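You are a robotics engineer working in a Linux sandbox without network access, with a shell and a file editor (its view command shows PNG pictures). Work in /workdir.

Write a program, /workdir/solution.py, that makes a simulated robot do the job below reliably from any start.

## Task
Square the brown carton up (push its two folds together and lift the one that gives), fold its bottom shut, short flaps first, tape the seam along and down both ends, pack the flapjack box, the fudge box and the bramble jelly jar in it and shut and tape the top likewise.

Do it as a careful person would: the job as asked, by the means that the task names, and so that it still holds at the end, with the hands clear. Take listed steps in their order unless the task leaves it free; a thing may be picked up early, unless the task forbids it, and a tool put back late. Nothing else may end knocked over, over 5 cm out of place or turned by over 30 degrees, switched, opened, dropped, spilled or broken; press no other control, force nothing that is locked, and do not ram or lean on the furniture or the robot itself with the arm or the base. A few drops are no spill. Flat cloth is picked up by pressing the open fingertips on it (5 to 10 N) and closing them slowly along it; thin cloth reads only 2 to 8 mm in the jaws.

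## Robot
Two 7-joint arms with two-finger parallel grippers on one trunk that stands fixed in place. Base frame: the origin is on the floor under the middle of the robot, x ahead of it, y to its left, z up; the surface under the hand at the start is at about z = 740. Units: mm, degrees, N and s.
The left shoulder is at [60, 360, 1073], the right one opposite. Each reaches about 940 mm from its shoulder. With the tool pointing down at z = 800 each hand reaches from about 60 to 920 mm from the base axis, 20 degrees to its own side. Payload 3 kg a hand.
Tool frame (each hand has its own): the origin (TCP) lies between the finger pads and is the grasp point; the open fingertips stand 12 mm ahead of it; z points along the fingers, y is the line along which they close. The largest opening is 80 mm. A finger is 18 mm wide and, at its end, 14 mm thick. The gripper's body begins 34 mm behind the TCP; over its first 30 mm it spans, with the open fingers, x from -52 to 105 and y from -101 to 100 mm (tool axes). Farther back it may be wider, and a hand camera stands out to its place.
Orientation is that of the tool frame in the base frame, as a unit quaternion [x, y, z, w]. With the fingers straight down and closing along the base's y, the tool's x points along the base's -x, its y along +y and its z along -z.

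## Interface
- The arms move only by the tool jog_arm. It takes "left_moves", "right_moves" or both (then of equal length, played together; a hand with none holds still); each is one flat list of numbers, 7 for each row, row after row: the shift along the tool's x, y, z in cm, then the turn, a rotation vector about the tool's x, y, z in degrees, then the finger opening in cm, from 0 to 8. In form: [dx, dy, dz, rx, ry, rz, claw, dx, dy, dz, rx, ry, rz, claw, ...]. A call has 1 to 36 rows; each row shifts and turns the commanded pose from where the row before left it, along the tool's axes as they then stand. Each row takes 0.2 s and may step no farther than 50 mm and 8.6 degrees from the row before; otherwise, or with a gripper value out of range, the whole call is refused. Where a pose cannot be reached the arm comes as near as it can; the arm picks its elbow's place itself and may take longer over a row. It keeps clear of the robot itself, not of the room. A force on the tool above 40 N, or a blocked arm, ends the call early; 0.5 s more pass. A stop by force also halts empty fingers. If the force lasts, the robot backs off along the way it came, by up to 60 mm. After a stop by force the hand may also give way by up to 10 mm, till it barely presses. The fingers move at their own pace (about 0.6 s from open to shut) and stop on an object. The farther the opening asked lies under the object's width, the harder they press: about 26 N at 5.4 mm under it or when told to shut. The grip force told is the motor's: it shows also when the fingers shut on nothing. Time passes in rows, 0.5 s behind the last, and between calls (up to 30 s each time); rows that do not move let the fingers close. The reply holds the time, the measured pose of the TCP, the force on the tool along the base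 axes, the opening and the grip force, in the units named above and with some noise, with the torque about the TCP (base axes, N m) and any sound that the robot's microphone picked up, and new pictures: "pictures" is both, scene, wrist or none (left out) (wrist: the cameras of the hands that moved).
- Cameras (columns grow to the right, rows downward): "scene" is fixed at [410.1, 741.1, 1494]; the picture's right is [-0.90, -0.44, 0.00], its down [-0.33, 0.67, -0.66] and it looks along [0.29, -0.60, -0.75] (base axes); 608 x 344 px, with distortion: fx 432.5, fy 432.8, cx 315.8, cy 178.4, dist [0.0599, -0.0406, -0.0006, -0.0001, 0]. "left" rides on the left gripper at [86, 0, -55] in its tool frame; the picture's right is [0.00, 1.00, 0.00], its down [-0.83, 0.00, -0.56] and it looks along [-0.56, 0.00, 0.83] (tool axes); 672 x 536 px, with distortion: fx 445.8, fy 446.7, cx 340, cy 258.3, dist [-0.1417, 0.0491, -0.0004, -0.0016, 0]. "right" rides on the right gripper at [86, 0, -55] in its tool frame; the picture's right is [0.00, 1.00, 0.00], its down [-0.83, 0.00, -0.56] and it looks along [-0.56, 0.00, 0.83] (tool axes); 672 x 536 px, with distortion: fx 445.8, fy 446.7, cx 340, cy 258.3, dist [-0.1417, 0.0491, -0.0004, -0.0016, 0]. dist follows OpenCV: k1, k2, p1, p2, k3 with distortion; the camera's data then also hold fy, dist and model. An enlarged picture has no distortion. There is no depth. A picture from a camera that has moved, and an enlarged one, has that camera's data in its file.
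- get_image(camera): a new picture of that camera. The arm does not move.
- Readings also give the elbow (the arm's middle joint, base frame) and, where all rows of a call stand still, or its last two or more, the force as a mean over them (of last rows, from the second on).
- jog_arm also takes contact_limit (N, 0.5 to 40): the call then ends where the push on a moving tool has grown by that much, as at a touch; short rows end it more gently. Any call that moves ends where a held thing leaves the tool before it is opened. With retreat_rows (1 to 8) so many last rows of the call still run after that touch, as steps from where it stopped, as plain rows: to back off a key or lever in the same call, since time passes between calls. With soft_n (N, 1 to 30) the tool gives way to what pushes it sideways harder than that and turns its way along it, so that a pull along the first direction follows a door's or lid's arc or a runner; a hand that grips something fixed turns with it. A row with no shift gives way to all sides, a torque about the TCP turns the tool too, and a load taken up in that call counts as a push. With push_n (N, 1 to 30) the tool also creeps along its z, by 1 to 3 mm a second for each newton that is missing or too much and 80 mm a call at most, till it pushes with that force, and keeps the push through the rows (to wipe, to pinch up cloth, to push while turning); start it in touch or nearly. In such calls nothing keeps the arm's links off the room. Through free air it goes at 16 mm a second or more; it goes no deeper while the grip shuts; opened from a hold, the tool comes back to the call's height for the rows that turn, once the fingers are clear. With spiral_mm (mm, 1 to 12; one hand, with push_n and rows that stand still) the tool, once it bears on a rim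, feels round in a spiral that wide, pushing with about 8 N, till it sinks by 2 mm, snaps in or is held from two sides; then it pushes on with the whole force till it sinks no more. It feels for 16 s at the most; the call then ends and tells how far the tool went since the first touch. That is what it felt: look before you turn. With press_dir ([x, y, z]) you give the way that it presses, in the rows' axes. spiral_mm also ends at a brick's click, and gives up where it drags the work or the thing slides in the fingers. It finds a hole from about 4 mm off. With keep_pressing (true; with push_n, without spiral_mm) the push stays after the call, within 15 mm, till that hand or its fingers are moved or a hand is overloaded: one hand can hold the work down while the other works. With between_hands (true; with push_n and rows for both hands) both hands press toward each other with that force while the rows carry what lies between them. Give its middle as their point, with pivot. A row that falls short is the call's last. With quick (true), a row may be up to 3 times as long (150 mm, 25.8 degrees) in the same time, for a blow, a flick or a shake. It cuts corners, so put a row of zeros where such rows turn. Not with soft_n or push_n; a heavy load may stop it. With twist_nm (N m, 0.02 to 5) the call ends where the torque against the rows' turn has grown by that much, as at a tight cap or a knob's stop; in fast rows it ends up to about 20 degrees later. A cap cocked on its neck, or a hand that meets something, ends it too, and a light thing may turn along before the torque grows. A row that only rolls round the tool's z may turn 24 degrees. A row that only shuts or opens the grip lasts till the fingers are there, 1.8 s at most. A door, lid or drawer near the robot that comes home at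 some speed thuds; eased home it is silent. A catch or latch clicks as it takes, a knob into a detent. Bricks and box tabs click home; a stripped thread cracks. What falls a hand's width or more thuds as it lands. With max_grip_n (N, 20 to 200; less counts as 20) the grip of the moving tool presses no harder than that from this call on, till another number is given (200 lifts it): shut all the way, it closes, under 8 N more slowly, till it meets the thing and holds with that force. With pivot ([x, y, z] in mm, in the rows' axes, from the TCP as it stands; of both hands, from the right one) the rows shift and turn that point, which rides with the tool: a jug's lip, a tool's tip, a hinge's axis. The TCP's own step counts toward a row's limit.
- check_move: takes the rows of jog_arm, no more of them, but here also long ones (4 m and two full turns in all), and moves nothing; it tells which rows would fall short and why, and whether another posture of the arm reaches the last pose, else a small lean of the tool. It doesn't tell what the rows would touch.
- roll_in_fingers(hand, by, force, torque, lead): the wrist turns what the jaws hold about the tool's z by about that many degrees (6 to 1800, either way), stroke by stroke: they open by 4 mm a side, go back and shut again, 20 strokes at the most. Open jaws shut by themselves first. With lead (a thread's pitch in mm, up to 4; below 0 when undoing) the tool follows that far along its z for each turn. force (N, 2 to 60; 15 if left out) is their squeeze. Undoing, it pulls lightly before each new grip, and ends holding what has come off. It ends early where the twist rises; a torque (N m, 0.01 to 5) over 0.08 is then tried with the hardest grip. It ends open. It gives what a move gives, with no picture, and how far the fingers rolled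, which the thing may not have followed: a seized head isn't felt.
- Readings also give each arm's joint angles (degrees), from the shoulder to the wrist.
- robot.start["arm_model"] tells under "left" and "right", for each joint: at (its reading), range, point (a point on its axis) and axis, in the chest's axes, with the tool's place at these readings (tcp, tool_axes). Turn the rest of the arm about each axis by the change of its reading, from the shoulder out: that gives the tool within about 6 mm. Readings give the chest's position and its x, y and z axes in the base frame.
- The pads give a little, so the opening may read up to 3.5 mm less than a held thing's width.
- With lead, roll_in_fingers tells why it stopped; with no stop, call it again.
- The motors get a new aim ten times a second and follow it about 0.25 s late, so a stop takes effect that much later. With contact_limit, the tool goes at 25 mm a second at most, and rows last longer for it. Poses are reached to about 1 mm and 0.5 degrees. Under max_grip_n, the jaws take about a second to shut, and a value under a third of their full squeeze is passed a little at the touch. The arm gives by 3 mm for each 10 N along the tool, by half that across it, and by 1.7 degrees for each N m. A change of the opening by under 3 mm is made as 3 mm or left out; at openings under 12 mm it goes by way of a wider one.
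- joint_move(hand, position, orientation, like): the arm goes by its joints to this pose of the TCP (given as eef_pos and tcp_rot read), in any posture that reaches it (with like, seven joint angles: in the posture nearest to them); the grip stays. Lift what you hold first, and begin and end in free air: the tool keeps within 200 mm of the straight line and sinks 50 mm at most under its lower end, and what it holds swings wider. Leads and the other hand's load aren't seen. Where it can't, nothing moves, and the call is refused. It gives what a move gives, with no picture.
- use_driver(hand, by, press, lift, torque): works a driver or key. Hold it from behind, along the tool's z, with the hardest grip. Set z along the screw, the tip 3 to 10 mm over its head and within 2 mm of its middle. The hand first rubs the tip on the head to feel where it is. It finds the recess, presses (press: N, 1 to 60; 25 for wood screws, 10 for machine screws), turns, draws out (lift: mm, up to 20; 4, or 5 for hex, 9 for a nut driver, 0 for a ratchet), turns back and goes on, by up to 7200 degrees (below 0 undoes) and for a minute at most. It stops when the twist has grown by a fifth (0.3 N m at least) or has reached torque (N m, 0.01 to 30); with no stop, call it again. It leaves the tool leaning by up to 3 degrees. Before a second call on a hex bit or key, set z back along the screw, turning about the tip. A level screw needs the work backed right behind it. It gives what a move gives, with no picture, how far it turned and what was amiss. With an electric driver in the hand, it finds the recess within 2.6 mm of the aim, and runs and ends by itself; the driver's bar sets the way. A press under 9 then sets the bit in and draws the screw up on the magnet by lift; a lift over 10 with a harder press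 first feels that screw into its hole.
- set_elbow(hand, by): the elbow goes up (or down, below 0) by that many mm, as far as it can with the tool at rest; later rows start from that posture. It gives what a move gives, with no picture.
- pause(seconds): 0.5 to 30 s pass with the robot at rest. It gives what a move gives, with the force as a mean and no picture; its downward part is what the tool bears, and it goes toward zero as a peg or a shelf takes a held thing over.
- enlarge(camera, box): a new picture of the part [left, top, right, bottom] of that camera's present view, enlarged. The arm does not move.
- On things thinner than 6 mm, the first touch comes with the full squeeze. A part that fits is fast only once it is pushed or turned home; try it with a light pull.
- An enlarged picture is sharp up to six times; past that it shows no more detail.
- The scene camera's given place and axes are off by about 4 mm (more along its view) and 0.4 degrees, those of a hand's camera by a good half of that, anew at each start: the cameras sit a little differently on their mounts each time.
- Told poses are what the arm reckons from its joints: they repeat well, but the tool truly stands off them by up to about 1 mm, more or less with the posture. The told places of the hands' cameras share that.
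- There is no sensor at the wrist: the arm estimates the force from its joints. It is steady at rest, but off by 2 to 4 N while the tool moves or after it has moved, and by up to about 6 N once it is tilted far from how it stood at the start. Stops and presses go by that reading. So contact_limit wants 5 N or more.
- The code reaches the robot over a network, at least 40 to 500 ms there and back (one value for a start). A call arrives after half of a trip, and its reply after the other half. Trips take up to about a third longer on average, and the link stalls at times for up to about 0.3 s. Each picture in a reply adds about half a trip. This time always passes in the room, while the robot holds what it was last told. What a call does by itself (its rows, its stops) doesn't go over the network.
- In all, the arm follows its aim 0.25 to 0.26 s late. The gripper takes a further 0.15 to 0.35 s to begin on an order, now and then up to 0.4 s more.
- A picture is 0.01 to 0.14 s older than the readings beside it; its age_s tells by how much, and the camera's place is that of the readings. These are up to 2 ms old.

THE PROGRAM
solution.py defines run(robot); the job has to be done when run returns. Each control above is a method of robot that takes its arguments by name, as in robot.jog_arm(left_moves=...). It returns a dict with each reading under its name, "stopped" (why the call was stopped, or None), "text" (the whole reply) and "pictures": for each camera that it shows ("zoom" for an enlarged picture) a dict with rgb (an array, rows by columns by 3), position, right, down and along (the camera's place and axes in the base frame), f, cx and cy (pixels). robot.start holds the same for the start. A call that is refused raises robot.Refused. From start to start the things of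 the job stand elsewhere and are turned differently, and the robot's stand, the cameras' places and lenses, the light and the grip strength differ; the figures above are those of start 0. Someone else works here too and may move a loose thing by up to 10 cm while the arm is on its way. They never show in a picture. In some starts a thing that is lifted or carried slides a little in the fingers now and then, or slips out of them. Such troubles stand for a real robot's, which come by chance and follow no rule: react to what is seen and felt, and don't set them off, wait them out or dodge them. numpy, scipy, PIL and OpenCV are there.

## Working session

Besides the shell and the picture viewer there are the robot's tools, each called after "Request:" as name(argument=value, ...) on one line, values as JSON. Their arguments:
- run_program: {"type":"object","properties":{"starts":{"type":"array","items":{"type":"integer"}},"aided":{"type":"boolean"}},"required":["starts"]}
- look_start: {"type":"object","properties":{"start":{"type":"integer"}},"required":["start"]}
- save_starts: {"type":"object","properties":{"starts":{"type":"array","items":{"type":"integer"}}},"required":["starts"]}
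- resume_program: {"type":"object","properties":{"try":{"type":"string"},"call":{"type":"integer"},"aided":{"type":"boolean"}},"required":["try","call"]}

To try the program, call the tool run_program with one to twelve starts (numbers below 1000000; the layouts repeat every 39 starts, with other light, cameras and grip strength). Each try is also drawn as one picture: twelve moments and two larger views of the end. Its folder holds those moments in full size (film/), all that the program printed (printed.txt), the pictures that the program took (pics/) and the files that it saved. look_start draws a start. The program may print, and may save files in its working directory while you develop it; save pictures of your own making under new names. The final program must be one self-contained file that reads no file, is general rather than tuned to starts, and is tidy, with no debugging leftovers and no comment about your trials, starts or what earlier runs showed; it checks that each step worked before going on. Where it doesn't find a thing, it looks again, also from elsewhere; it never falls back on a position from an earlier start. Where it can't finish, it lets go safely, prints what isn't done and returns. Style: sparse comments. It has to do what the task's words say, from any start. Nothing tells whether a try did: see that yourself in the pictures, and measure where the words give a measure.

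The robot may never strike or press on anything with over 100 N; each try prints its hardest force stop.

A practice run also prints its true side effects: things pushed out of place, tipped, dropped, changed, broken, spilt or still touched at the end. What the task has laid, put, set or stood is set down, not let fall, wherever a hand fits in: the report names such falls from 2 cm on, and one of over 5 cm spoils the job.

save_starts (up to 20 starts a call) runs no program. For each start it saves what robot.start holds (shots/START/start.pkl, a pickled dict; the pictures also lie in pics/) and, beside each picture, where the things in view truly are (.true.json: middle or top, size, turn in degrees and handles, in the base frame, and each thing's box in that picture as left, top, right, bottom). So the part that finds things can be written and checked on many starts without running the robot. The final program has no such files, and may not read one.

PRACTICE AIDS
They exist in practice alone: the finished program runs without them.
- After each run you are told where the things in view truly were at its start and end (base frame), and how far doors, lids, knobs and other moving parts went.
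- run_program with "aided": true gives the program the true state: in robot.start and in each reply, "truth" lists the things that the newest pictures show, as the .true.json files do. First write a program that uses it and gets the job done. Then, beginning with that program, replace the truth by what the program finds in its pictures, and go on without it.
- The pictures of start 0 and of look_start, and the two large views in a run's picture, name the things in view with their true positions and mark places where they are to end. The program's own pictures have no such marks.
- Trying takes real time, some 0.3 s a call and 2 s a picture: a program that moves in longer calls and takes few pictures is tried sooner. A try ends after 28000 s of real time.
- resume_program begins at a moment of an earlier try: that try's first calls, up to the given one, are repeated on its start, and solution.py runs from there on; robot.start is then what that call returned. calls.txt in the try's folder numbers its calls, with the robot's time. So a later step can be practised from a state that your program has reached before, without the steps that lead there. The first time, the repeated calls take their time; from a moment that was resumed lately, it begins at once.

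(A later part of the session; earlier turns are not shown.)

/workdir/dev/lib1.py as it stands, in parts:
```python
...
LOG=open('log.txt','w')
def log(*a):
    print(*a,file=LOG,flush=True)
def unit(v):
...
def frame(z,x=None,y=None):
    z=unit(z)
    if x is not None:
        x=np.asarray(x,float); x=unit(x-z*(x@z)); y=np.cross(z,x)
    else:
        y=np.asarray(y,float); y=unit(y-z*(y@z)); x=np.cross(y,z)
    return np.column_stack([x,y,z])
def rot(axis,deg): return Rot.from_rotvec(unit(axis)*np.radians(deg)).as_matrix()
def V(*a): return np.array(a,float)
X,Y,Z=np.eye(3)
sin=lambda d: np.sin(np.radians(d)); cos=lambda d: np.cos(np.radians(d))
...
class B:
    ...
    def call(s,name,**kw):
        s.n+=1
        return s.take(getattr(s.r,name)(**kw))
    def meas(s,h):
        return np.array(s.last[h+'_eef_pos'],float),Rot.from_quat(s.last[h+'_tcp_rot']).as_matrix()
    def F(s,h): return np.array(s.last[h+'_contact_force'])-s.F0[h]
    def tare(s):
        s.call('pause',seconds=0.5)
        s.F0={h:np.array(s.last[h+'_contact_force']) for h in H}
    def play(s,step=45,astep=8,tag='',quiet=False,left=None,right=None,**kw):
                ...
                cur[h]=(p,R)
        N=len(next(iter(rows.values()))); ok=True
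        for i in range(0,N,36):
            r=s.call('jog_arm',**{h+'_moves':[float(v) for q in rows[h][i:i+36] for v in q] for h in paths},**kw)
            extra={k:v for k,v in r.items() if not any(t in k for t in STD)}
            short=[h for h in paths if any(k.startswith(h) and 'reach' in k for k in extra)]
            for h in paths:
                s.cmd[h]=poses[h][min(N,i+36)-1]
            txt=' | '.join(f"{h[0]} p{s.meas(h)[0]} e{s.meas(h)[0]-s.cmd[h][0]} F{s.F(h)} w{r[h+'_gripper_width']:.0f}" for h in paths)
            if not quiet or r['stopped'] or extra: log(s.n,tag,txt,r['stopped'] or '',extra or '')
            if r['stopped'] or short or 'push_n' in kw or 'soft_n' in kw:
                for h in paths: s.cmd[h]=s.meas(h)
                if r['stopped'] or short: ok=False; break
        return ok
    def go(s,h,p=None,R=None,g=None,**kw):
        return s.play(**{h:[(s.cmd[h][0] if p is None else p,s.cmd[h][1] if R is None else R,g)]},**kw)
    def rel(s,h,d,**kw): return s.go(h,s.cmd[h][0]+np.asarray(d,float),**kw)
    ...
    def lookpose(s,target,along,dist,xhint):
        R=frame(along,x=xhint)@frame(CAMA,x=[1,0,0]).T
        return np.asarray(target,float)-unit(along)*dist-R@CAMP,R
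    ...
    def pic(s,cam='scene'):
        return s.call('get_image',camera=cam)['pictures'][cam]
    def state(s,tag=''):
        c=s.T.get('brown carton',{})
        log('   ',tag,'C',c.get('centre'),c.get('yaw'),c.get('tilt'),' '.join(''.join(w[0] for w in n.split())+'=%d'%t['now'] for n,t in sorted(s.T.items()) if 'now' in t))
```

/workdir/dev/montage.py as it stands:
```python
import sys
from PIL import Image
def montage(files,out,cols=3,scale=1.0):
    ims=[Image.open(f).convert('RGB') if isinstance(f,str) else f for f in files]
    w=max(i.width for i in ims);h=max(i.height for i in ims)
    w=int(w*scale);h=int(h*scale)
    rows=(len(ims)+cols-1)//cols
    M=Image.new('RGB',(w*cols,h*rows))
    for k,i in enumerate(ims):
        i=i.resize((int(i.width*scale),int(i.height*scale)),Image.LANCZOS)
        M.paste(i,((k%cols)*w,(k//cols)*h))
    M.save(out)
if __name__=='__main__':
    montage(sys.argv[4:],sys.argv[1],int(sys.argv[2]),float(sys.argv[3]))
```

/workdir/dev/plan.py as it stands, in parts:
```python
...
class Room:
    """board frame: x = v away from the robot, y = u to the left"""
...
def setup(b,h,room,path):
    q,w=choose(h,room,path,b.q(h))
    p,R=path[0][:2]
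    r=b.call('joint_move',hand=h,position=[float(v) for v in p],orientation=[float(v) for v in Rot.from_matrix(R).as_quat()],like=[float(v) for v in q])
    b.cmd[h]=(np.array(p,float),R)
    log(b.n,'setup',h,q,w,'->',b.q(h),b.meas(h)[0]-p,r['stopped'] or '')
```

Request:
run_program(starts=[30], aided=true)

```text
start 30: the program ran to its end; ended at 42 s after 31 calls; force stops 0; side effects: none; picture: runs/008_start30/film.png
truly, at the start (base frame, mm): brown carton middle [632.0, 126.0, 754.0], turned -90.0 degrees; flapjack box middle [642.0, 387.0, 772.0], turned 146.0 degrees; brown carton inside top [587.0, 126.0, 835.0], turned -90.0 degrees; fudge box middle [484.0, 296.0, 770.0], turned 45.0 degrees; bramble jelly jar middle [773.0, 326.0, 783.0], turned 125.0 degrees; brown carton back wall middle [632.0, -34.0, 763.0], turned to 178.0 degrees (shut 90.0, open 0.0); brown carton back bottom flap middle [541.0, -34.0, 763.0], turned to 0.0 degrees (shut 90.0, open 0.0); brown carton back top flap middle [723.0, -34.0, 763.0], turned to 0.0 degrees (shut 90.0, open 0.0); packing board middle [632.0, 26.0, 746.0], turned -90.0 degrees; brown carton front bottom flap middle [541.0, 126.0, 754.0], turned to 0.0 degrees (shut 90.0, open 0.0); brown carton left wall middle [632.0, 161.0, 760.0], turned to 2.0 degrees (shut 90.0, open 0.0); brown carton front top flap middle [723.0, 126.0, 754.0], turned to 0.0 degrees (shut 90.0, open 0.0); brown carton left bottom flap middle [545.0, 161.0, 760.0], turned to 0.0 degrees (shut 90.0, open 0.0); brown carton left top flap middle [719.0, 161.0, 760.0], turned to 0.0 degrees (shut 90.0, open 0.0); blue tape gun middle [636.0, -277.0, 781.0], turned 5.0 degrees; apple middle [398.0, 754.0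, 827.0], turned -160.0 degrees
truly, at the end (base frame, mm): brown carton middle [633.0, 131.0, 754.0], turned -90.0 degrees; flapjack box middle [643.0, 389.0, 772.0], turned 147.0 degrees; brown carton inside top [588.0, 131.0, 835.0], turned -90.0 degrees; fudge box middle [484.0, 296.0, 770.0], turned 45.0 degrees; bramble jelly jar middle [773.0, 326.0, 783.0], turned 125.0 degrees; brown carton left wall middle [633.0, 166.0, 760.0], turned to 2.0 degrees (shut 90.0, open 0.0); brown carton left bottom flap middle [545.0, 167.0, 760.0], turned to 0.0 degrees (shut 90.0, open 0.0); brown carton left top flap middle [720.0, 166.0, 760.0], turned to 0.0 degrees (shut 90.0, open 0.0); blue tape gun middle [636.0, -277.0, 781.0], turned 5.0 degrees; brown carton front bottom flap middle [541.0, 132.0, 754.0], turned to 0.0 degrees (shut 90.0, open 0.0); brown carton right wall middle [632.0, -64.0, 757.0], turned to 2.0 degrees (shut 90.0, open 0.0); brown carton front top flap middle [724.0, 131.0, 754.0], turned to 0.0 degrees (shut 90.0, open 0.0); brown carton back wall middle [632.0, -29.0, 763.0], turned to 178.0 degrees (shut 90.0, open 0.0); brown carton right top flap middle [720.0, -64.0, 757.0], turned to -0.0 degrees (shut 90.0, open 0.0); brown carton right bottom flap middle [545.0, -63.0, 757.0], turned to -0.0 degrees (shut 90.0, open 0.0); brown carton back top flap middle [724.0, -29.0, 763.0], turned to 0.0 degrees (shut 90.0, open 0.0)
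truly, parts that move: brown carton back wall turns from 90 (shut) to 0 (open) degrees: 178 at the start, 178 to 178 on the way, 178 at the end; brown carton back bottom flap turns from 90 (shut) to 0 (open) degrees: 0 at the start, 0 to 0 on the way, 0 at the end; brown carton back top flap turns from 90 (shut) to 0 (open) degrees: 0 at the start, 0 to 0 on the way, 0 at the end; brown carton front bottom flap turns from 90 (shut) to 0 (open) degrees: 0 at the start, 0 to 0 on the way, 0 at the end; brown carton left wall turns from 90 (shut) to 0 (open) degrees: 2 at the start, 2 to 2 on the way, 2 at the end; brown carton front top flap turns from 90 (shut) to 0 (open) degrees: 0 at the start, 0 to 0 on the way, 0 at the end; brown carton left bottom flap turns from 90 (shut) to 0 (open) degrees: 0 at the start, 0 to 0 on the way, 0 at the end; brown carton left top flap turns from 90 (shut) to 0 (open) degrees: 0 at the start, 0 to 0 on the way, 0 at the end
```

```bash
cd /workdir; cat > dev/last.sh <<'E'
ls -d /workdir/runs/* | sort | tail -${1:-1}
E
D=$(sh dev/last.sh); cut -c1-170 $D/log.txt | sed 's/ bbf.*bw=/ bw=/; s/ fbf.*//' | paste - - | cut -c1-230;  python3 dev/montage.py tmp/m.png 2 1 $(ls $D/pics/*scene.png | tail -4)
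```

```text
     C [632.0, 126.0, 754.0] -90.0 0 bw=178	1 setup right [ 30.9  20.6 -13.8 116.2  14.1  43.  -82.3] [42.6 57.6 36.7] -> [ 28.5  20.4 -11.3 116.3  12.9  42.8 -81.4] [-0.3  0.1 -0.3] 
2 setup left [ -9.4  20.8   9.1 118.4  53.2  56.2  52.2] [39.8 55.6 35.9] -> [-10.2  20.9  10.  118.2  52.7  56.3  52.4] [0.7 0.  0.4] 	3  l p[631.5 263.  768.4] e[-0.5 -0.8 -0.7] F[ 1.  -0.5  2.2] w60 | r p[ 631.3 -169.3  766.1] 
5  l p[632.4 256.3 769. ] e[ 0.4 -0.5 -0.1] F[-1.3  1.2  0.5] w60  	     C [632.0, 126.0, 754.0] -90.0 0 bw=178
6  r p[ 632.5 -159.6  766.4] e[ 0.5 -0.6  0.7] F[-0.1 -2.3 -0.5] w60  	     C [632.0, 126.0, 754.0] -90.0 0 bw=178
7  r p[ 632.4 -157.4  766.3] e[ 0.4 -0.4  0.6] F[ 0.4 -1.6  0.3] w60  	     C [632.0, 127.0, 754.0] -90.0 0 bw=178
8  r p[ 632.3 -154.8  766.2] e[0.3 0.2 0.5] F[ 0.2 -1.3  0.4] w60  	     C [633.0, 129.0, 754.0] -90.0 0 bw=178
9  r p[ 631.9 -153.1  766.1] e[-0.1 -0.1  0.4] F[ 0.2 -1.1 -0.1] w60  	     C [633.0, 131.0, 754.0] -90.0 0 bw=178
11  r p[ 631.9 -152.7  774.6] e[-0.1  0.1  0.6] F[-0.1  0.7 -0.7] w60  	    3 C [633.0, 131.0, 754.0] -90.0 0 bw=178
12  r p[ 631.5 -152.3  782.8] e[-0.5 -0.2  0.4] F[ 0.2 -1.6 -0.6] w60  	    6 C [633.0, 131.0, 754.0] -90.0 0 bw=178
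13  r p[ 631.8 -150.8  793.7] e[-0.2 -0.2  0.2] F[ 0.4 -0.6  0.1] w60  	    10 C [633.0, 131.0, 754.0] -90.0 0 bw=178
     C [633.0, 131.0, 754.0] -90.0 0 bw=178	15  r p[ 631.8 -148.   807.6] e[-0.2 -0.4  0.5] F[-1.1 -1.1 -0.5] w60  
    15 C [633.0, 131.0, 754.0] -90.0 0 bw=178	16  r p[ 631.8 -143.3  820.5] e[-0.2  0.1  0.1] F[-1.8  0.   0.3] w60  
    20 C [633.0, 131.0, 754.0] -90.0 0 bw=178	17  r p[ 632.2 -132.   845.6] e[ 0.2 -0.4 -0.1] F[-0.6 -0.6 -0.7] w60  
    30 C [633.0, 131.0, 754.0] -90.0 0 bw=178	     C [633.0, 131.0, 754.0] -90.0 0 bw=178
19  r p[ 631.7 -115.2  868.8] e[-0.3  0.4  0.3] F[ 0.3 -0.7  0.1] w60  	    40 C [633.0, 131.0, 754.0] -90.0 0 bw=178
20  r p[631.8 -95.9 889.1] e[-0.2 -0.   0.9] F[-0.5 -0.7 -0.8] w60  	    50 C [633.0, 131.0, 754.0] -90.0 0 bw=178
21  r p[631.8 -73.6 904.8] e[-0.2 -0.6  0.6] F[-0.4 -1.  -1.9] w60  	    60 C [633.0, 131.0, 754.0] -90.0 0 bw=178
22  r p[631.6 -47.8 916. ] e[-0.4 -0.1 -0. ] F[-0.8 -0.6 -0.2] w60  	    70 C [633.0, 131.0, 754.0] -90.0 0 bw=178
23  r p[631.5 -20.6 923.1] e[-0.5  0.2 -0.1] F[-1.2 -0.9 -0.6] w60  	    80 C [633.0, 131.0, 754.0] -90.0 0 bw=178
     C [633.0, 131.0, 754.0] -90.0 0 bw=178	25  r p[631.9 -49.5 916.1] e[-0.1  0.2  0.1] F[-0.4  0.3 -0.7] w60  
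    70 C [633.0, 131.0, 754.0] -90.0 0 bw=178	26  r p[631.9 -74.8 904.3] e[-0.1  0.2  0.1] F[ 0.  -0.3 -1.3] w60  
    60 C [633.0, 131.0, 754.0] -90.0 0 bw=178	27  r p[632.  -97.7 888.1] e[ 0.   0.2 -0.1] F[ 0.5  0.5 -0.3] w60  
    50 C [633.0, 131.0, 754.0] -90.0 0 bw=178	28  r p[ 631.6 -117.5  868.9] e[-0.4  0.1  0.4] F[0.4 0.5 0.2] w60  
    40 C [633.0, 131.0, 754.0] -90.0 0 bw=178	29  r p[ 631.8 -132.7  845.9] e[-0.2  0.9  0.2] F[-0.7  0.7 -0.2] w60  
    30 C [633.0, 131.0, 754.0] -90.0 0 bw=178	30  r p[ 632.  -172.9  866. ] e[0.  0.7 0.3] F[1.  0.4 0.1] w60  
     C [633.0, 131.0, 754.0] -90.0 0 bw=178	
```

```bash
cd /workdir; python3 - <<'E'
s=open('/workdir/dev/lib1.py').read()
s=s.replace("""        log('   ',tag,'C',c.get('centre'),c.get('yaw'),c.get('tilt'),' '.join(''.join(w[0] for w in n.split())+'=%d'%t['now'] for n,t in sorted(s.T.items()) if 'now' in t))""",
"""        log('   ',tag,'C',[int(v) for v in c.get('centre',[])],c.get('yaw'),c.get('tilt'),' '.join(''.join(w[0] for w in n.split())+'=%d'%t['now'] for n,t in sorted(s.T.items()) if 'now' in t and abs(t['now'])>1))""")
s=s.replace("p{s.meas(h)[0]} e{s.meas(h)[0]-s.cmd[h][0]} F{s.F(h)} w{r[h+'_gripper_width']:.0f}","p{ii(s.meas(h)[0])} e{ii(s.meas(h)[0]-s.cmd[h][0])} F{ii(s.F(h))} w{r[h+'_gripper_width']:.0f}")
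s=s.replace("def V(*a)","def ii(v): return '('+','.join('%d'%round(float(a)) for a in v)+')'\ndef V(*a)")
s=s.replace("def log(*a):\n    print(*a,file=LOG,flush=True)","def log(*a,nl=True):\n    print(('\\n' if nl else '')+' '.join(str(v) for v in a),file=LOG,flush=True,end='')")
s=s.replace("abs(t['now'])>1))","abs(t['now'])>1),nl=False)")
open('/workdir/dev/lib1.py','w').write(s)
E
cat > dev/e1.py <<'E'
def run(robot):
    b=B(robot); b.state(); t=b.T['packing board']; room=Room(t['centre'],t['yaw']+90)
    c=V(*b.T['brown carton']['centre']); x=c[0]; yl=c[1]+115; yh=c[1]-115
    RL=frame(V(0,-sin(45),-cos(45)),x=-Y); RR=frame(V(0,sin(5),-cos(5)),x=-Y)
    tip=lambda R,p,sx: p-R@V(sx*9,0,12)
    p0=tip(RR,V(x,yh-160,754.5),-1)
    setup(b,'right',room,[(p0+V(0,-10,150),RR),(p0,RR),(p0+V(0,160,160),RR)])
    setup(b,'left',room,[(V(x,yl+20,920),RL),(V(x,yl+20,770),RL)])
    b.play(left=[(tip(RL,V(x,yl+8,767),1),RL,60)],right=[(p0+V(0,-10,0),RR,60)],step=25)
    b.go('left',tip(RL,V(x,yl-5,767),1),step=5); b.state()
    b.tare()
    for d in range(0,20,2):
        b.go('right',p0+V(0,d,0),step=5); b.state()
        if b.F('right')[1]<-10: break
    b.pic()
    for a in (1,2,3,6,10,15,20,30,40,50,60,70,80):
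        b.go('right',p0+V(0,160*(1-cos(a))+d,160*sin(a)),step=5); b.state(a)
        if a in(10,30,80): b.pic()
    for a in (70,60,50,40,30):
        b.go('right',p0+V(0,160*(1-cos(a))+d,160*sin(a)),step=10); b.state(a)
    b.rel('right',V(0,-40,20)); b.pic(); b.state()
E
cat dev/lib1.py dev/plan.py dev/e1.py > solution.py
```

```text
(no output)
```

Request:
run_program(starts=[30], aided=true)

```text
start 30: the program ran to its end; ended at 48 s after 38 calls; force stops 1, the hardest at 40 N; side effects: treat box left is still touched; picture: runs/009_start30/film.png
truly, at the start (base frame, mm): brown carton middle [632.0, 126.0, 754.0], turned -90.0 degrees; flapjack box middle [642.0, 387.0, 772.0], turned 146.0 degrees; brown carton inside top [587.0, 126.0, 835.0], turned -90.0 degrees; fudge box middle [484.0, 296.0, 770.0], turned 45.0 degrees; bramble jelly jar middle [773.0, 326.0, 783.0], turned 125.0 degrees; brown carton back wall middle [632.0, -34.0, 763.0], turned to 178.0 degrees (shut 90.0, open 0.0); brown carton back bottom flap middle [541.0, -34.0, 763.0], turned to 0.0 degrees (shut 90.0, open 0.0); brown carton back top flap middle [723.0, -34.0, 763.0], turned to 0.0 degrees (shut 90.0, open 0.0); packing board middle [632.0, 26.0, 746.0], turned -90.0 degrees; brown carton front bottom flap middle [541.0, 126.0, 754.0], turned to 0.0 degrees (shut 90.0, open 0.0); brown carton left wall middle [632.0, 161.0, 760.0], turned to 2.0 degrees (shut 90.0, open 0.0); brown carton front top flap middle [723.0, 126.0, 754.0], turned to 0.0 degrees (shut 90.0, open 0.0); brown carton left bottom flap middle [545.0, 161.0, 760.0], turned to 0.0 degrees (shut 90.0, open 0.0); brown carton left top flap middle [719.0, 161.0, 760.0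], turned to 0.0 degrees (shut 90.0, open 0.0); blue tape gun middle [636.0, -277.0, 781.0], turned 5.0 degrees; apple middle [398.0, 754.0, 827.0], turned -160.0 degrees
truly, at the end (base frame, mm): brown carton middle [635.0, 151.0, 754.0], turned -90.0 degrees; flapjack box middle [643.0, 391.0, 772.0], turned 148.0 degrees; brown carton inside top [590.0, 151.0, 835.0], turned -90.0 degrees; fudge box middle [484.0, 296.0, 770.0], turned 45.0 degrees; bramble jelly jar middle [773.0, 326.0, 783.0], turned 125.0 degrees; brown carton left wall middle [635.0, 186.0, 760.0], turned to 2.0 degrees (shut 90.0, open 0.0); brown carton left bottom flap middle [548.0, 186.0, 760.0], turned to 0.0 degrees (shut 90.0, open 0.0); brown carton left top flap middle [722.0, 186.0, 760.0], turned to 0.0 degrees (shut 90.0, open 0.0); blue tape gun middle [636.0, -277.0, 781.0], turned 5.0 degrees; brown carton front bottom flap middle [544.0, 151.0, 754.0], turned to 0.0 degrees (shut 90.0, open 0.0); brown carton front top flap middle [726.0, 151.0, 754.0], turned to 0.0 degrees (shut 90.0, open 0.0); brown carton right wall middle [636.0, -44.0, 757.0], turned to 2.0 degrees (shut 90.0, open 0.0); brown carton right bottom flap middle [548.0, -44.0, 756.0], turned to -0.1 degrees (shut 90.0, open 0.0); brown carton back wall middle [636.0, -9.0, 763.0], turned to 178.0 degrees (shut 90.0, open 0.0); brown carton right top flap middle [723.0, -44.0, 757.0], turned to -0.1 degrees (shut 90.0, open 0.0); brown carton back bottom flap middle [544.0, -9.0, 763.0], turned to 0.4 degrees (shut 90.0, open 0.0)
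truly, parts that move: brown carton back wall turns from 90 (shut) to 0 (open) degrees: 178 at the start, 178 to 178 on the way, 178 at the end; brown carton back bottom flap turns from 90 (shut) to 0 (open) degrees: 0 at the start, 0 to 0.4 on the way, 0.4 at the end; brown carton back top flap turns from 90 (shut) to 0 (open) degrees: 0 at the start, 0 to 0.4 on the way, 0.4 at the end; brown carton front bottom flap turns from 90 (shut) to 0 (open) degrees: 0 at the start, 0 to 0 on the way, 0 at the end; brown carton left wall turns from 90 (shut) to 0 (open) degrees: 2 at the start, 2 to 2 on the way, 2 at the end; brown carton front top flap turns from 90 (shut) to 0 (open) degrees: 0 at the start, 0 to 0 on the way, 0 at the end; brown carton left bottom flap turns from 90 (shut) to 0 (open) degrees: 0 at the start, 0 to 0 on the way, 0 at the end; brown carton left top flap turns from 90 (shut) to 0 (open) degrees: 0 at the start, 0 to 0 on the way, 0 at the end
```

```bash
cd /workdir; D=$(sh dev/last.sh); tail -n +5 $D/log.txt | cut -c1-200;  python3 dev/montage.py tmp/m.png 2 1 $(ls $D/pics/*scene.png | tail -4)
```

```text
4  l p(632,250,769) e(0,-1,0) F(2,1,1) w60       C [632, 126, 754] -90.0 0 bw=178 lw=2
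6  r p(632,-160,766) e(0,0,0) F(0,-2,0) w60       C [632, 126, 754] -90.0 0 bw=178 lw=2
7  r p(632,-157,766) e(0,0,1) F(1,-1,-1) w60       C [632, 127, 754] -90.0 0 bw=178 lw=2
8  r p(632,-156,766) e(0,-1,1) F(1,-1,-1) w60       C [632, 128, 754] -90.0 0 bw=178 lw=2
9  r p(632,-155,766) e(0,-2,1) F(1,-3,0) w60       C [633, 129, 754] -90.0 0 bw=178 lw=2
10  r p(632,-153,766) e(0,-2,0) F(1,-6,0) w60       C [633, 130, 754] -90.0 0 bw=178 lw=2
11  r p(632,-152,766) e(0,-3,1) F(1,-6,0) w60       C [633, 132, 754] -90.0 0 bw=178 lw=2
12  r p(632,-151,766) e(0,-4,1) F(1,-8,0) w60       C [633, 133, 754] -90.0 0 bw=178 lw=2
13  r p(633,-150,766) e(1,-5,1) F(0,-10,0) w60       C [633, 134, 754] -90.0 0 bw=178 lw=2
14  r p(633,-148,766) e(1,-5,1) F(0,-12,1) w60       C [633, 135, 754] -90.0 0 bw=178 lw=2
16  r p(633,-148,768) e(1,-5,-1) F(0,-12,0) w60      1 C [633, 135, 754] -90.0 0 bw=178 lw=2
17  r p(632,-148,770) e(0,-5,-1) F(-1,-12,0) w60      2 C [633, 136, 755] -90.0 1 bw=178 lw=2
18  r p(633,-148,773) e(1,-5,-1) F(0,-12,0) w60      3 C [633, 136, 756] -90.0 1 bw=178 lw=2
19  r p(632,-147,782) e(0,-5,-1) F(-1,-11,0) w60      6 C [633, 136, 758] -90.0 2 bw=178 lw=2
20  r p(633,-146,792) e(1,-6,-1) F(0,-12,-1) w60      10 C [633, 136, 761] -90.0 4 bw=178 lw=2
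22  r p(633,-144,807) e(1,-7,0) F(0,-15,1) w60      15 C [633, 137, 766] -90.0 6 bw=178 lw=2
23  r p(634,-141,821) e(2,-8,1) F(-1,-17,1) w60      20 C [634, 139, 770] -90.0 8 bw=178 lw=2
24  r p(634,-133,847) e(2,-11,1) F(1,-25,2) w60      30 C [634, 144, 778] -90.0 12 bw=178 lw=2
26  r p(636,-121,872) e(4,-15,4) F(-1,-34,8) w60      40 C [635, 151, 785] -90.0 16 bw=178 lw=2
27  r p(636,-115,878) e(4,-29,-10) F(-1,-2,0) w60 stopped in row 4 (right hand): the force on the tool passed its limit at 40 N (the readings are from after the stop); the commanded pose is now the me
28  r p(632,-64,905) e(0,-1,1) F(0,-1,-1) w60      60 C [635, 151, 754] -90.0 0 bw=178 lw=2
29  r p(632,-39,917) e(0,-1,1) F(0,0,-1) w60      70 C [635, 151, 754] -90.0 0 bw=178 lw=2
30  r p(632,-12,924) e(0,-2,1) F(1,0,0) w60      80 C [635, 151, 754] -90.0 0 bw=178 lw=2
32  r p(633,-39,918) e(1,-2,2) F(0,1,0) w60      70 C [635, 151, 754] -90.0 0 bw=178 lw=2
33  r p(632,-64,905) e(0,-1,1) F(1,0,0) w60      60 C [635, 151, 754] -90.0 0 bw=178 lw=2
34  r p(632,-87,889) e(0,-1,1) F(1,-1,0) w60      50 C [635, 151, 754] -90.0 0 bw=178 lw=2
35  r p(632,-107,870) e(0,-1,1) F(-1,0,0) w60      40 C [635, 151, 754] -90.0 0 bw=178 lw=2
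36  r p(632,-123,846) e(0,-1,1) F(0,0,2) w60      30 C [635, 151, 754] -90.0 0 bw=178 lw=2
37  r p(632,-163,867) e(0,-1,1) F(0,0,-3) w60       C [635, 151, 754] -90.0 0 bw=178 lw=2
```

```bash
cd /workdir
cat > dev/e1.py <<'E'
def run(robot):
    b=B(robot); b.state(); t=b.T['packing board']; room=Room(t['centre'],t['yaw']+90)
    c=V(*b.T['brown carton']['centre']); x=c[0]; yl=c[1]+115; yh=c[1]-115
    tip=lambda R,p,sx: p-R@V(sx*9,0,12)
    RL=frame(-Z,x=Y); RR=frame(-Z,x=-Y)
    setup(b,'right',room,[(V(x,yh-180,920),RR),(V(x,yh-180,766),RR),(V(x,yh,920),RR)])
    setup(b,'left',room,[(V(x,yl+20,920),RL),(V(x,yl+20,770),RL)])
    for al,ar,zl,zr in ((0,0,754,754),(0,0,753,762),(5,5,753.5,761.5),(5,5,753.5,760),(-5,-5,753,754),(5,-5,753,754)):
        c=V(*b.T['brown carton']['centre']); x=c[0]; yl=c[1]+115; yh=c[1]-115
        RL=frame(V(0,-sin(al),-cos(al)),x=Y); RR=frame(V(0,sin(ar),-cos(ar)),x=-Y)
        pl=tip(RL,V(x,yl,zl+max(0,18*sin(al))*0),-1); pr=tip(RR,V(x,yh-160,zr),-1)
        log('variant',al,ar,zl,zr)
        b.play(left=[(pl+V(0,8,0),RL,60)],right=[(pr+V(0,-8,0),RR,60)],step=25,quiet=True)
        b.tare()
        for d in (4,8,11,14,17,20):
            b.play(left=[(pl+V(0,-d,0),RL,60)],right=[(pr+V(0,d,0),RR,60)],step=2); b.state()
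            if b.F('right')[1]<-27 or b.T['left wall']['now']>4: break
        if b.T['left wall']['now']>4: break
        b.play(left=[(pl+V(0,10,0),RL,60)],right=[(pr+V(0,-10,0),RR,60)],step=8,quiet=True)
    b.pic()
E
cat dev/lib1.py dev/plan.py dev/e1.py > solution.py
```

```text
(no output)
```

Request:
run_program(starts=[30], aided=true)

```text
start 30: the program ran to its end; ended at 64 s after 49 calls; force stops 0; side effects: treat board is still touched; picture: runs/010_start30/film.png
truly, at the start (base frame, mm): brown carton middle [632.0, 126.0, 754.0], turned -90.0 degrees; flapjack box middle [642.0, 387.0, 772.0], turned 146.0 degrees; brown carton inside top [587.0, 126.0, 835.0], turned -90.0 degrees; fudge box middle [484.0, 296.0, 770.0], turned 45.0 degrees; bramble jelly jar middle [773.0, 326.0, 783.0], turned 125.0 degrees; brown carton back wall middle [632.0, -34.0, 763.0], turned to 178.0 degrees (shut 90.0, open 0.0); brown carton back bottom flap middle [541.0, -34.0, 763.0], turned to 0.0 degrees (shut 90.0, open 0.0); brown carton back top flap middle [723.0, -34.0, 763.0], turned to 0.0 degrees (shut 90.0, open 0.0); packing board middle [632.0, 26.0, 746.0], turned -90.0 degrees; brown carton front bottom flap middle [541.0, 126.0, 754.0], turned to 0.0 degrees (shut 90.0, open 0.0); brown carton left wall middle [632.0, 161.0, 760.0], turned to 2.0 degrees (shut 90.0, open 0.0); brown carton front top flap middle [723.0, 126.0, 754.0], turned to 0.0 degrees (shut 90.0, open 0.0); brown carton left bottom flap middle [545.0, 161.0, 760.0], turned to 0.0 degrees (shut 90.0, open 0.0); brown carton left top flap middle [719.0, 161.0, 760.0], turned to 0.0 degrees (shut 90.0, open 0.0); blue tape gun middle [636.0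, -277.0, 781.0], turned 5.0 degrees; apple middle [398.0, 754.0, 827.0], turned -160.0 degrees
truly, at the end (base frame, mm): brown carton middle [631.0, 124.0, 754.0], turned -90.0 degrees; flapjack box middle [642.0, 387.0, 772.0], turned 146.0 degrees; brown carton inside top [586.0, 124.0, 835.0], turned -90.0 degrees; fudge box middle [484.0, 296.0, 770.0], turned 45.0 degrees; bramble jelly jar middle [773.0, 326.0, 783.0], turned 125.0 degrees; brown carton right wall middle [630.0, -72.0, 757.0], turned to 2.0 degrees (shut 90.0, open 0.0); brown carton left wall middle [631.0, 159.0, 760.0], turned to 2.0 degrees (shut 90.0, open 0.0); blue tape gun middle [636.0, -277.0, 781.0], turned 5.0 degrees; brown carton left bottom flap middle [543.0, 159.0, 760.0], turned to 0.0 degrees (shut 90.0, open 0.0); brown carton right bottom flap middle [543.0, -71.0, 757.0], turned to -0.0 degrees (shut 90.0, open 0.0); brown carton left top flap middle [718.0, 159.0, 760.0], turned to 0.0 degrees (shut 90.0, open 0.0); brown carton back wall middle [630.0, -36.0, 763.0], turned to 178.0 degrees (shut 90.0, open 0.0); brown carton back top flap middle [722.0, -37.0, 763.0], turned to 0.0 degrees (shut 90.0, open 0.0); brown carton back bottom flap middle [539.0, -36.0, 763.0], turned to 0.0 degrees (shut 90.0, open 0.0); brown carton front bottom flap middle [539.0, 124.0, 754.0], turned to 0.0 degrees (shut 90.0, open 0.0); brown carton front top flap middle [722.0, 123.0, 754.0], turned to 0.1 degrees (shut 90.0, open 0.0)
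truly, parts that move: brown carton back wall turns from 90 (shut) to 0 (open) degrees: 178 at the start, 178 to 178 on the way, 178 at the end; brown carton back bottom flap turns from 90 (shut) to 0 (open) degrees: 0 at the start, 0 to 0 on the way, 0 at the end; brown carton back top flap turns from 90 (shut) to 0 (open) degrees: 0 at the start, 0 to 0 on the way, 0 at the end; brown carton front bottom flap turns from 90 (shut) to 0 (open) degrees: 0 at the start, 0 to 0 on the way, 0 at the end; brown carton left wall turns from 90 (shut) to 0 (open) degrees: 2 at the start, 2 to 2 on the way, 2 at the end; brown carton front top flap turns from 90 (shut) to 0 (open) degrees: 0 at the start, 0 to 0.1 on the way, 0.1 at the end; brown carton left bottom flap turns from 90 (shut) to 0 (open) degrees: 0 at the start, 0 to 0 on the way, 0 at the end; brown carton left top flap turns from 90 (shut) to 0 (open) degrees: 0 at the start, 0 to 0 on the way, 0 at the end
```

```bash
cd /workdir; D=$(sh dev/last.sh); tail -n +5 $D/log.txt | cut -c1-200
```

```text
5  l p(632,250,766) e(0,4,0) F(0,8,0) w60 | r p(632,-158,766) e(0,-4,0) F(-1,-7,0) w60       C [632, 126, 754] -90.0 0 bw=178 lw=2
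6  l p(632,250,766) e(0,8,0) F(-1,17,1) w60 | r p(633,-157,766) e(1,-7,0) F(-1,-16,2) w60       C [632, 126, 754] -90.0 0 bw=178 lw=2
7  l p(633,250,766) e(1,11,0) F(0,21,1) w60 | r p(633,-157,766) e(1,-10,0) F(0,-19,2) w60       C [633, 126, 754] -90.0 0 bw=178 lw=2
8  l p(633,250,766) e(1,14,0) F(0,28,1) w60 | r p(634,-157,766) e(2,-13,0) F(-1,-26,3) w60       C [633, 126, 754] -90.0 0 bw=178 lw=2
9  l p(633,250,766) e(1,17,0) F(-1,34,3) w60 | r p(634,-157,766) e(2,-16,0) F(-1,-32,4) w60       C [633, 126, 754] -90.0 0 bw=178 lw=2
variant 0 0 753 762
13  l p(632,250,765) e(0,4,0) F(0,6,0) w60 | r p(632,-157,774) e(0,-3,0) F(-1,-8,2) w60       C [632, 126, 754] -90.0 0 bw=178 lw=2
14  l p(632,250,765) e(0,8,0) F(-1,12,1) w60 | r p(633,-157,774) e(1,-7,0) F(-2,-15,3) w60       C [633, 126, 754] -90.0 0 bw=178 lw=2
15  l p(632,250,765) e(0,11,0) F(0,18,1) w60 | r p(633,-157,774) e(1,-10,0) F(-2,-21,4) w60       C [633, 126, 754] -90.0 0 bw=178 lw=2
16  l p(633,250,765) e(1,14,0) F(-1,24,2) w60 | r p(633,-157,774) e(1,-13,0) F(-2,-27,4) w60       C [633, 126, 754] -90.0 0 bw=178 lw=2
17  l p(633,250,765) e(1,16,0) F(0,29,1) w60 | r p(634,-157,774) e(2,-16,0) F(-2,-32,5) w60       C [633, 126, 754] -90.0 0 bw=178 lw=2
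variant 5 5 753.5 761.5
21  l p(632,249,765) e(0,3,0) F(1,5,1) w60 | r p(632,-159,772) e(0,-3,0) F(1,-6,1) w60       C [632, 124, 754] -90.0 0 bw=178 lw=2
22  l p(632,249,765) e(0,7,0) F(1,12,1) w60 | r p(633,-160,772) e(1,-8,0) F(1,-14,2) w60       C [632, 124, 754] -90.0 0 bw=178 lw=2
23  l p(633,249,765) e(1,10,0) F(0,18,2) w60 | r p(633,-159,772) e(1,-10,0) F(1,-20,2) w60       C [632, 124, 754] -90.0 0 bw=178 lw=2
24  l p(633,249,765) e(1,13,0) F(0,23,2) w60 | r p(634,-159,772) e(2,-13,0) F(0,-24,3) w60       C [632, 124, 754] -90.0 0 bw=178 lw=2
25  l p(633,249,765) e(1,16,0) F(0,29,2) w60 | r p(634,-159,773) e(2,-16,0) F(0,-30,4) w60       C [633, 124, 754] -90.0 0 bw=178 lw=2
variant 5 5 753.5 760
29  l p(632,249,765) e(0,4,0) F(0,8,1) w60 | r p(633,-161,771) e(1,-4,0) F(1,-6,-1) w60       C [631, 123, 754] -90.0 0 bw=178 lw=2
30  l p(632,248,765) e(0,7,0) F(0,14,1) w60 | r p(632,-160,771) e(0,-7,0) F(0,-13,-1) w60       C [632, 123, 754] -90.0 0 bw=178 lw=2
31  l p(632,249,765) e(0,11,0) F(0,20,1) w60 | r p(633,-160,771) e(1,-10,-1) F(0,-18,1) w60       C [632, 124, 754] -90.0 0 bw=178 lw=2
32  l p(633,248,765) e(1,13,0) F(-1,26,1) w60 | r p(633,-160,771) e(1,-13,-1) F(0,-25,2) w60       C [632, 124, 754] -90.0 0 bw=178 lw=2
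33  l p(633,248,765) e(1,16,0) F(0,31,1) w60 | r p(634,-160,771) e(2,-16,0) F(0,-30,1) w60       C [632, 124, 754] -90.0 0 bw=178 lw=2
variant -5 -5 753 754
37  l p(631,247,766) e(0,4,0) F(0,8,0) w60 | r p(631,-159,767) e(0,-4,0) F(1,-9,2) w60       C [631, 124, 754] -90.0 0 bw=178 lw=2
38  l p(631,247,766) e(0,8,0) F(0,14,1) w60 | r p(632,-159,767) e(1,-8,1) F(0,-16,4) w60       C [631, 124, 754] -90.0 0 bw=178 lw=2
39  l p(631,247,766) e(0,11,0) F(1,21,1) w60 | r p(632,-159,767) e(1,-11,1) F(1,-21,4) w60       C [632, 124, 754] -90.0 0 bw=178 lw=2
40  l p(631,247,766) e(0,14,0) F(0,26,2) w60 | r p(632,-159,767) e(1,-14,1) F(0,-28,6) w60       C [632, 124, 754] -90.0 0 bw=178 lw=2
variant 5 -5 753 754
44  l p(632,248,765) e(1,3,1) F(-2,9,1) w60 | r p(631,-159,767) e(0,-4,0) F(0,-8,0) w60       C [631, 124, 754] -90.0 0 bw=178 lw=2
45  l p(631,248,765) e(0,7,1) F(-4,16,1) w60 | r p(632,-159,767) e(1,-8,0) F(-1,-16,2) w60       C [631, 124, 754] -90.0 0 bw=178 lw=2
46  l p(631,248,765) e(0,10,1) F(-2,21,1) w60 | r p(632,-159,767) e(1,-11,0) F(-1,-22,3) w60       C [631, 124, 754] -90.0 0 bw=178 lw=2
47  l p(631,248,765) e(0,13,1) F(-4,28,2) w60 | r p(632,-159,767) e(1,-14,0) F(-2,-28,4) w60       C [631, 124, 754] -90.0 0 bw=178 lw=2
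```

```bash
cd /workdir
cat >> dev/lib1.py <<'E'
def zoom(b,h,p,half):
    c=b.pic(h)
    d=np.array(p)-c['position']; z=d@c['along']
    u=c['cx']+c['f']*(d@c['right'])/z; v=c['cy']+c['f']*(d@c['down'])/z
    return b.call('enlarge',camera=h,box=[int(u-half),int(v-half*.8),int(u+half),int(v+half*.8)])
E
cat > dev/e1.py <<'E'
def run(robot):
    b=B(robot); b.state(); t=b.T['packing board']; room=Room(t['centre'],t['yaw']+90)
    c=V(*b.T['brown carton']['centre']); x=c[0]; yl=c[1]+115; yh=c[1]-115
    for h,p,al,d in (('left',V(x-50,yl,757),V(.35,-.75,-.45),170),('right',V(x-50,yh-160,760),V(.8,.3,-.42),190),('right',V(x-130,yh+35,758),V(.95,0,-.25),170)):
        ps=b.lookpose(p,al,d,Z)
        setup(b,h,room,[(ps[0]+V(0,0,100),ps[1]),ps]); b.go(h,*ps)
        zoom(b,h,p,130 if d==170 and h=='right' else 70)
        b.rel(h,V(0,0,150))
E
cat dev/lib1.py dev/plan.py dev/e1.py > solution.py
```

```text
(no output)
```

Request:
run_program(starts=[2], aided=true)

```text
start 2: the program crashed; ended at 0 s after 0 calls; force stops 0; side effects: none; picture: runs/011_start2/film.png
truly, at the start (base frame, mm): brown carton middle [697.0, 123.0, 754.0], turned -83.0 degrees; flapjack box middle [833.0, 420.0, 772.0], turned -93.0 degrees; brown carton inside top [653.0, 118.0, 835.0], turned -83.0 degrees; fudge box middle [624.0, 433.0, 770.0], turned 120.0 degrees; bramble jelly jar middle [811.0, 318.0, 783.0], turned 178.0 degrees; brown carton left bottom flap middle [606.0, 148.0, 760.0], turned to 0.0 degrees (shut 90.0, open 0.0); brown carton back bottom flap middle [626.0, -47.0, 763.0], turned to 0.0 degrees (shut 90.0, open 0.0); brown carton right bottom flap middle [634.0, -81.0, 757.0], turned to -0.0 degrees (shut 90.0, open 0.0);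 brown carton front bottom flap middle [607.0, 112.0, 754.0], turned to 0.0 degrees (shut 90.0, open 0.0); brown carton left wall middle [693.0, 158.0, 760.0], turned to 2.0 degrees (shut 90.0, open 0.0)
truly, at the end (base frame, mm): brown carton middle [697.0, 123.0, 754.0], turned -83.0 degrees; flapjack box middle [833.0, 420.0, 772.0], turned -93.0 degrees; brown carton inside top [653.0, 118.0, 835.0], turned -83.0 degrees; fudge box middle [624.0, 433.0, 770.0], turned 120.0 degrees; bramble jelly jar middle [811.0, 318.0, 783.0], turned 178.0 degrees; brown carton left bottom flap middle [606.0, 148.0, 760.0], turned to 0.0 degrees (shut 90.0, open 0.0); brown carton back bottom flap middle [626.0, -47.0, 763.0], turned to 0.0 degrees (shut 90.0, open 0.0); brown carton right bottom flap middle [634.0, -81.0, 757.0], turned to -0.0 degrees (shut 90.0, open 0.0); brown carton front bottom flap middle [607.0, 112.0, 754.0], turned to 0.0 degrees (shut 90.0, open 0.0); brown carton left wall middle [693.0, 158.0, 760.0], turned to 2.0 degrees (shut 90.0, open 0.0)
truly, parts that move: brown carton left bottom flap turns from 90 (shut) to 0 (open) degrees: 0 at the start, 0 to 0 on the way, 0 at the end; brown carton back bottom flap turns from 90 (shut) to 0 (open) degrees: 0 at the start, 0 to 0 on the way, 0 at the end; brown carton right bottom flap turns from 90 (shut) to 0 (open) degrees: -0 at the start, -0 to -0 on the way, -0 at the end; brown carton front bottom flap turns from 90 (shut) to 0 (open) degrees: 0 at the start, 0 to 0 on the way, 0 at the end; brown carton left wall turns from 90 (shut) to 0 (open) degrees: 2 at the start, 2 to 2 on the way, 2 at the end
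Traceback (most recent call last):
  File "solution.py", line 186, in run
    b=B(robot); b.state(); t=b.T['packing board']; room=Room(t['centre'],t['yaw']+90)
                             ~~~^^^^^^^^^^^^^^^^^
KeyError: 'packing board'
```

```bash
cd /workdir; D=$(sh dev/last.sh); cat $D/log.txt | cut -c1-200; python3 dev/montage.py tmp/m.png 3 0.9 $D/pics/*zoom.png
```

```text
     C [697, 123, 754] -83.0 0 lw=2Traceback (most recent call last):
  File "/workdir/dev/montage.py", line 14, in <module>
    montage(sys.argv[4:],sys.argv[1],int(sys.argv[2]),float(sys.argv[3]))
    ~~~~~~~^^^^^^^^^^^^^^^^^^^^^^^^^^^^^^^^^^^^^^^^^^^^^^^^^^^^^^^^^^^^^^
  File "/workdir/dev/montage.py", line 4, in montage
    ims=[Image.open(f).convert('RGB') if isinstance(f,str) else f for f in files]
         ~~~~~~~~~~^^^
    fp = builtins.open(filename, "rb")
FileNotFoundError: [Errno 2] No such file or directory: '/workdir/runs/011_start2/pics/*zoom.png'
```

Request:
run_program(starts=[4], aided=true)

```text
start 4: the program crashed; ended at 14 s after 11 calls; force stops 1, the hardest at 47 N; side effects: none; picture: runs/012_start4/film.png
truly, at the start (base frame, mm): brown carton middle [623.0, 123.0, 754.0], turned -90.0 degrees; flapjack box middle [581.0, 412.0, 772.0], turned 8.0 degrees; brown carton inside top [579.0, 123.0, 835.0], turned -90.0 degrees; fudge box middle [694.0, 354.0, 770.0], turned 87.0 degrees; bramble jelly jar middle [764.0, 394.0, 783.0], turned -103.0 degrees; brown carton back bottom flap middle [531.0, -37.0, 763.0], turned to 0.0 degrees (shut 90.0, open 0.0); brown carton back wall middle [623.0, -37.0, 763.0], turned to 178.0 degrees (shut 90.0, open 0.0); brown carton front bottom flap middle [532.0, 123.0, 754.0], turned to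 0.0 degrees (shut 90.0, open 0.0); packing board middle [623.0, 23.0, 746.0], turned -90.0 degrees; brown carton left bottom flap middle [536.0, 158.0, 760.0], turned to 0.0 degrees (shut 90.0, open 0.0); brown carton left wall middle [624.0, 158.0, 760.0], turned to 2.0 degrees (shut 90.0, open 0.0); brown carton back top flap middle [714.0, -38.0, 763.0], turned to 0.0 degrees (shut 90.0, open 0.0); mandarin middle [389.0, 778.0, 878.0], turned 160.0 degrees; apple middle [398.0, 754.0, 827.0], turned -160.0 degrees; orange middle [331.0, 728.0, 832.0], turned -86.0 degrees; brown carton front top flap middle [715.0, 122.0, 754.0], turned to 0.0 degrees (shut 90.0, open 0.0)
truly, at the end (base frame, mm): brown carton middle [623.0, 123.0, 754.0], turned -90.0 degrees; flapjack box middle [581.0, 412.0, 772.0], turned 8.0 degrees; brown carton inside top [579.0, 123.0, 835.0], turned -90.0 degrees; fudge box middle [694.0, 354.0, 770.0], turned 87.0 degrees; bramble jelly jar middle [764.0, 394.0, 783.0], turned -103.0 degrees; brown carton right bottom flap middle [535.0, -72.0, 757.0], turned to -0.0 degrees (shut 90.0, open 0.0); brown carton back bottom flap middle [531.0, -37.0, 763.0], turned to 0.0 degrees (shut 90.0, open 0.0); blue tape gun middle [625.0, -280.0, 781.0], turned 5.0 degrees; brown carton right wall middle [622.0, -73.0, 757.0], turned to 2.0 degrees (shut 90.0, open 0.0); brown carton back wall middle [623.0, -37.0, 763.0], turned to 178.0 degrees (shut 90.0, open 0.0); brown carton left bottom flap middle [536.0, 158.0, 760.0], turned to 0.0 degrees (shut 90.0, open 0.0); brown carton left wall middle [624.0, 158.0, 760.0], turned to 2.0 degrees (shut 90.0, open 0.0); brown carton front bottom flap middle [532.0, 123.0, 754.0], turned to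 0.0 degrees (shut 90.0, open 0.0); brown carton right top flap middle [710.0, -73.0, 757.0], turned to -0.0 degrees (shut 90.0, open 0.0); packing board middle [623.0, 23.0, 746.0], turned -90.0 degrees; brown carton left top flap middle [711.0, 157.0, 760.0], turned to 0.0 degrees (shut 90.0, open 0.0)
truly, parts that move: brown carton back bottom flap turns from 90 (shut) to 0 (open) degrees: 0 at the start, 0 to 0 on the way, 0 at the end; brown carton back wall turns from 90 (shut) to 0 (open) degrees: 178 at the start, 178 to 178 on the way, 178 at the end; brown carton front bottom flap turns from 90 (shut) to 0 (open) degrees: 0 at the start, 0 to 0 on the way, 0 at the end; brown carton left bottom flap turns from 90 (shut) to 0 (open) degrees: 0 at the start, 0 to 0 on the way, 0 at the end; brown carton left wall turns from 90 (shut) to 0 (open) degrees: 2 at the start, 2 to 2 on the way, 2 at the end; brown carton back top flap turns from 90 (shut) to 0 (open) degrees: 0 at the start, 0 to 0 on the way, 0 at the end; brown carton front top flap turns from 90 (shut) to 0 (open) degrees: 0 at the start, 0 to 0 on the way, 0 at the end; brown carton left top flap turns from 90 (shut) to 0 (open) degrees: 0 at the start, 0 to 0 on the way, 0 at the end
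Traceback (most recent call last):
  File "solution.py", line 190, in run
    setup(b,h,room,[(ps[0]+V(0,0,100),ps[1]),ps]); b.go(h,*ps)
    ~~~~~^^^^^^^^^^^^^^^^^^^^^^^^^^^^^^^^^^^^^^^^
  File "solution.py", line 182, in setup
    r=b.call('joint_move',hand=h,position=[float(v) for v in p],orientation=[float(v) for v in Rot.from_matrix(R).as_quat()],like=[float(v) for v in q])
  File "solution.py", line 39, in call
    return s.take(getattr(s.r,name)(**kw))
                  ~~~~~~~~~~~~~~~~~^^^^^^
Refused: it found no way there; nothing moved
```

```bash
cd /workdir; D=$(sh dev/last.sh); cat $D/log.txt | cut -c1-200; python3 dev/montage.py tmp/m.png 3 0.9 $D/pics/*zoom.png
```

```text
     C [623, 123, 754] -90.0 0 bw=178 lw=2
1 setup left [-37.2  35.8  15.5 134.9  89.9  86.6  10.2] [-89.4  39.1  35.6] -> [-36.4  35.6  14.7 135.   90.2  87.   10.3] [-0.2 -0.2  0.2] 
2  l p(538,316,845) e(1,0,87) F(3,0,0) w80 stopped in row 3 (left hand): the arm was blocked (hand on something outside); the commanded pose is now the measured one {'the left wrist leant on something
5  l p(538,316,996) e(0,0,1) F(2,1,0) w80  
6 setup right [  92.3   46.2  -43.9  159.9 -143.2   92.7   33.8] [ 6.2 14.1 35. ] -> [  91.4   45.4  -43.5  160.  -143.8   93.2   33.1] [-0.4 -0.  -0.3] 
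7  r p(475,-188,800) e(-1,1,33) F(2,-5,4) w80 stopped in row 3 (right hand): the force on the tool passed its limit at 47 N (the readings are from after the stop); the commanded pose is now the measur
10  r p(472,-190,950) e(-2,-2,0) F(2,-5,0) w80  
```

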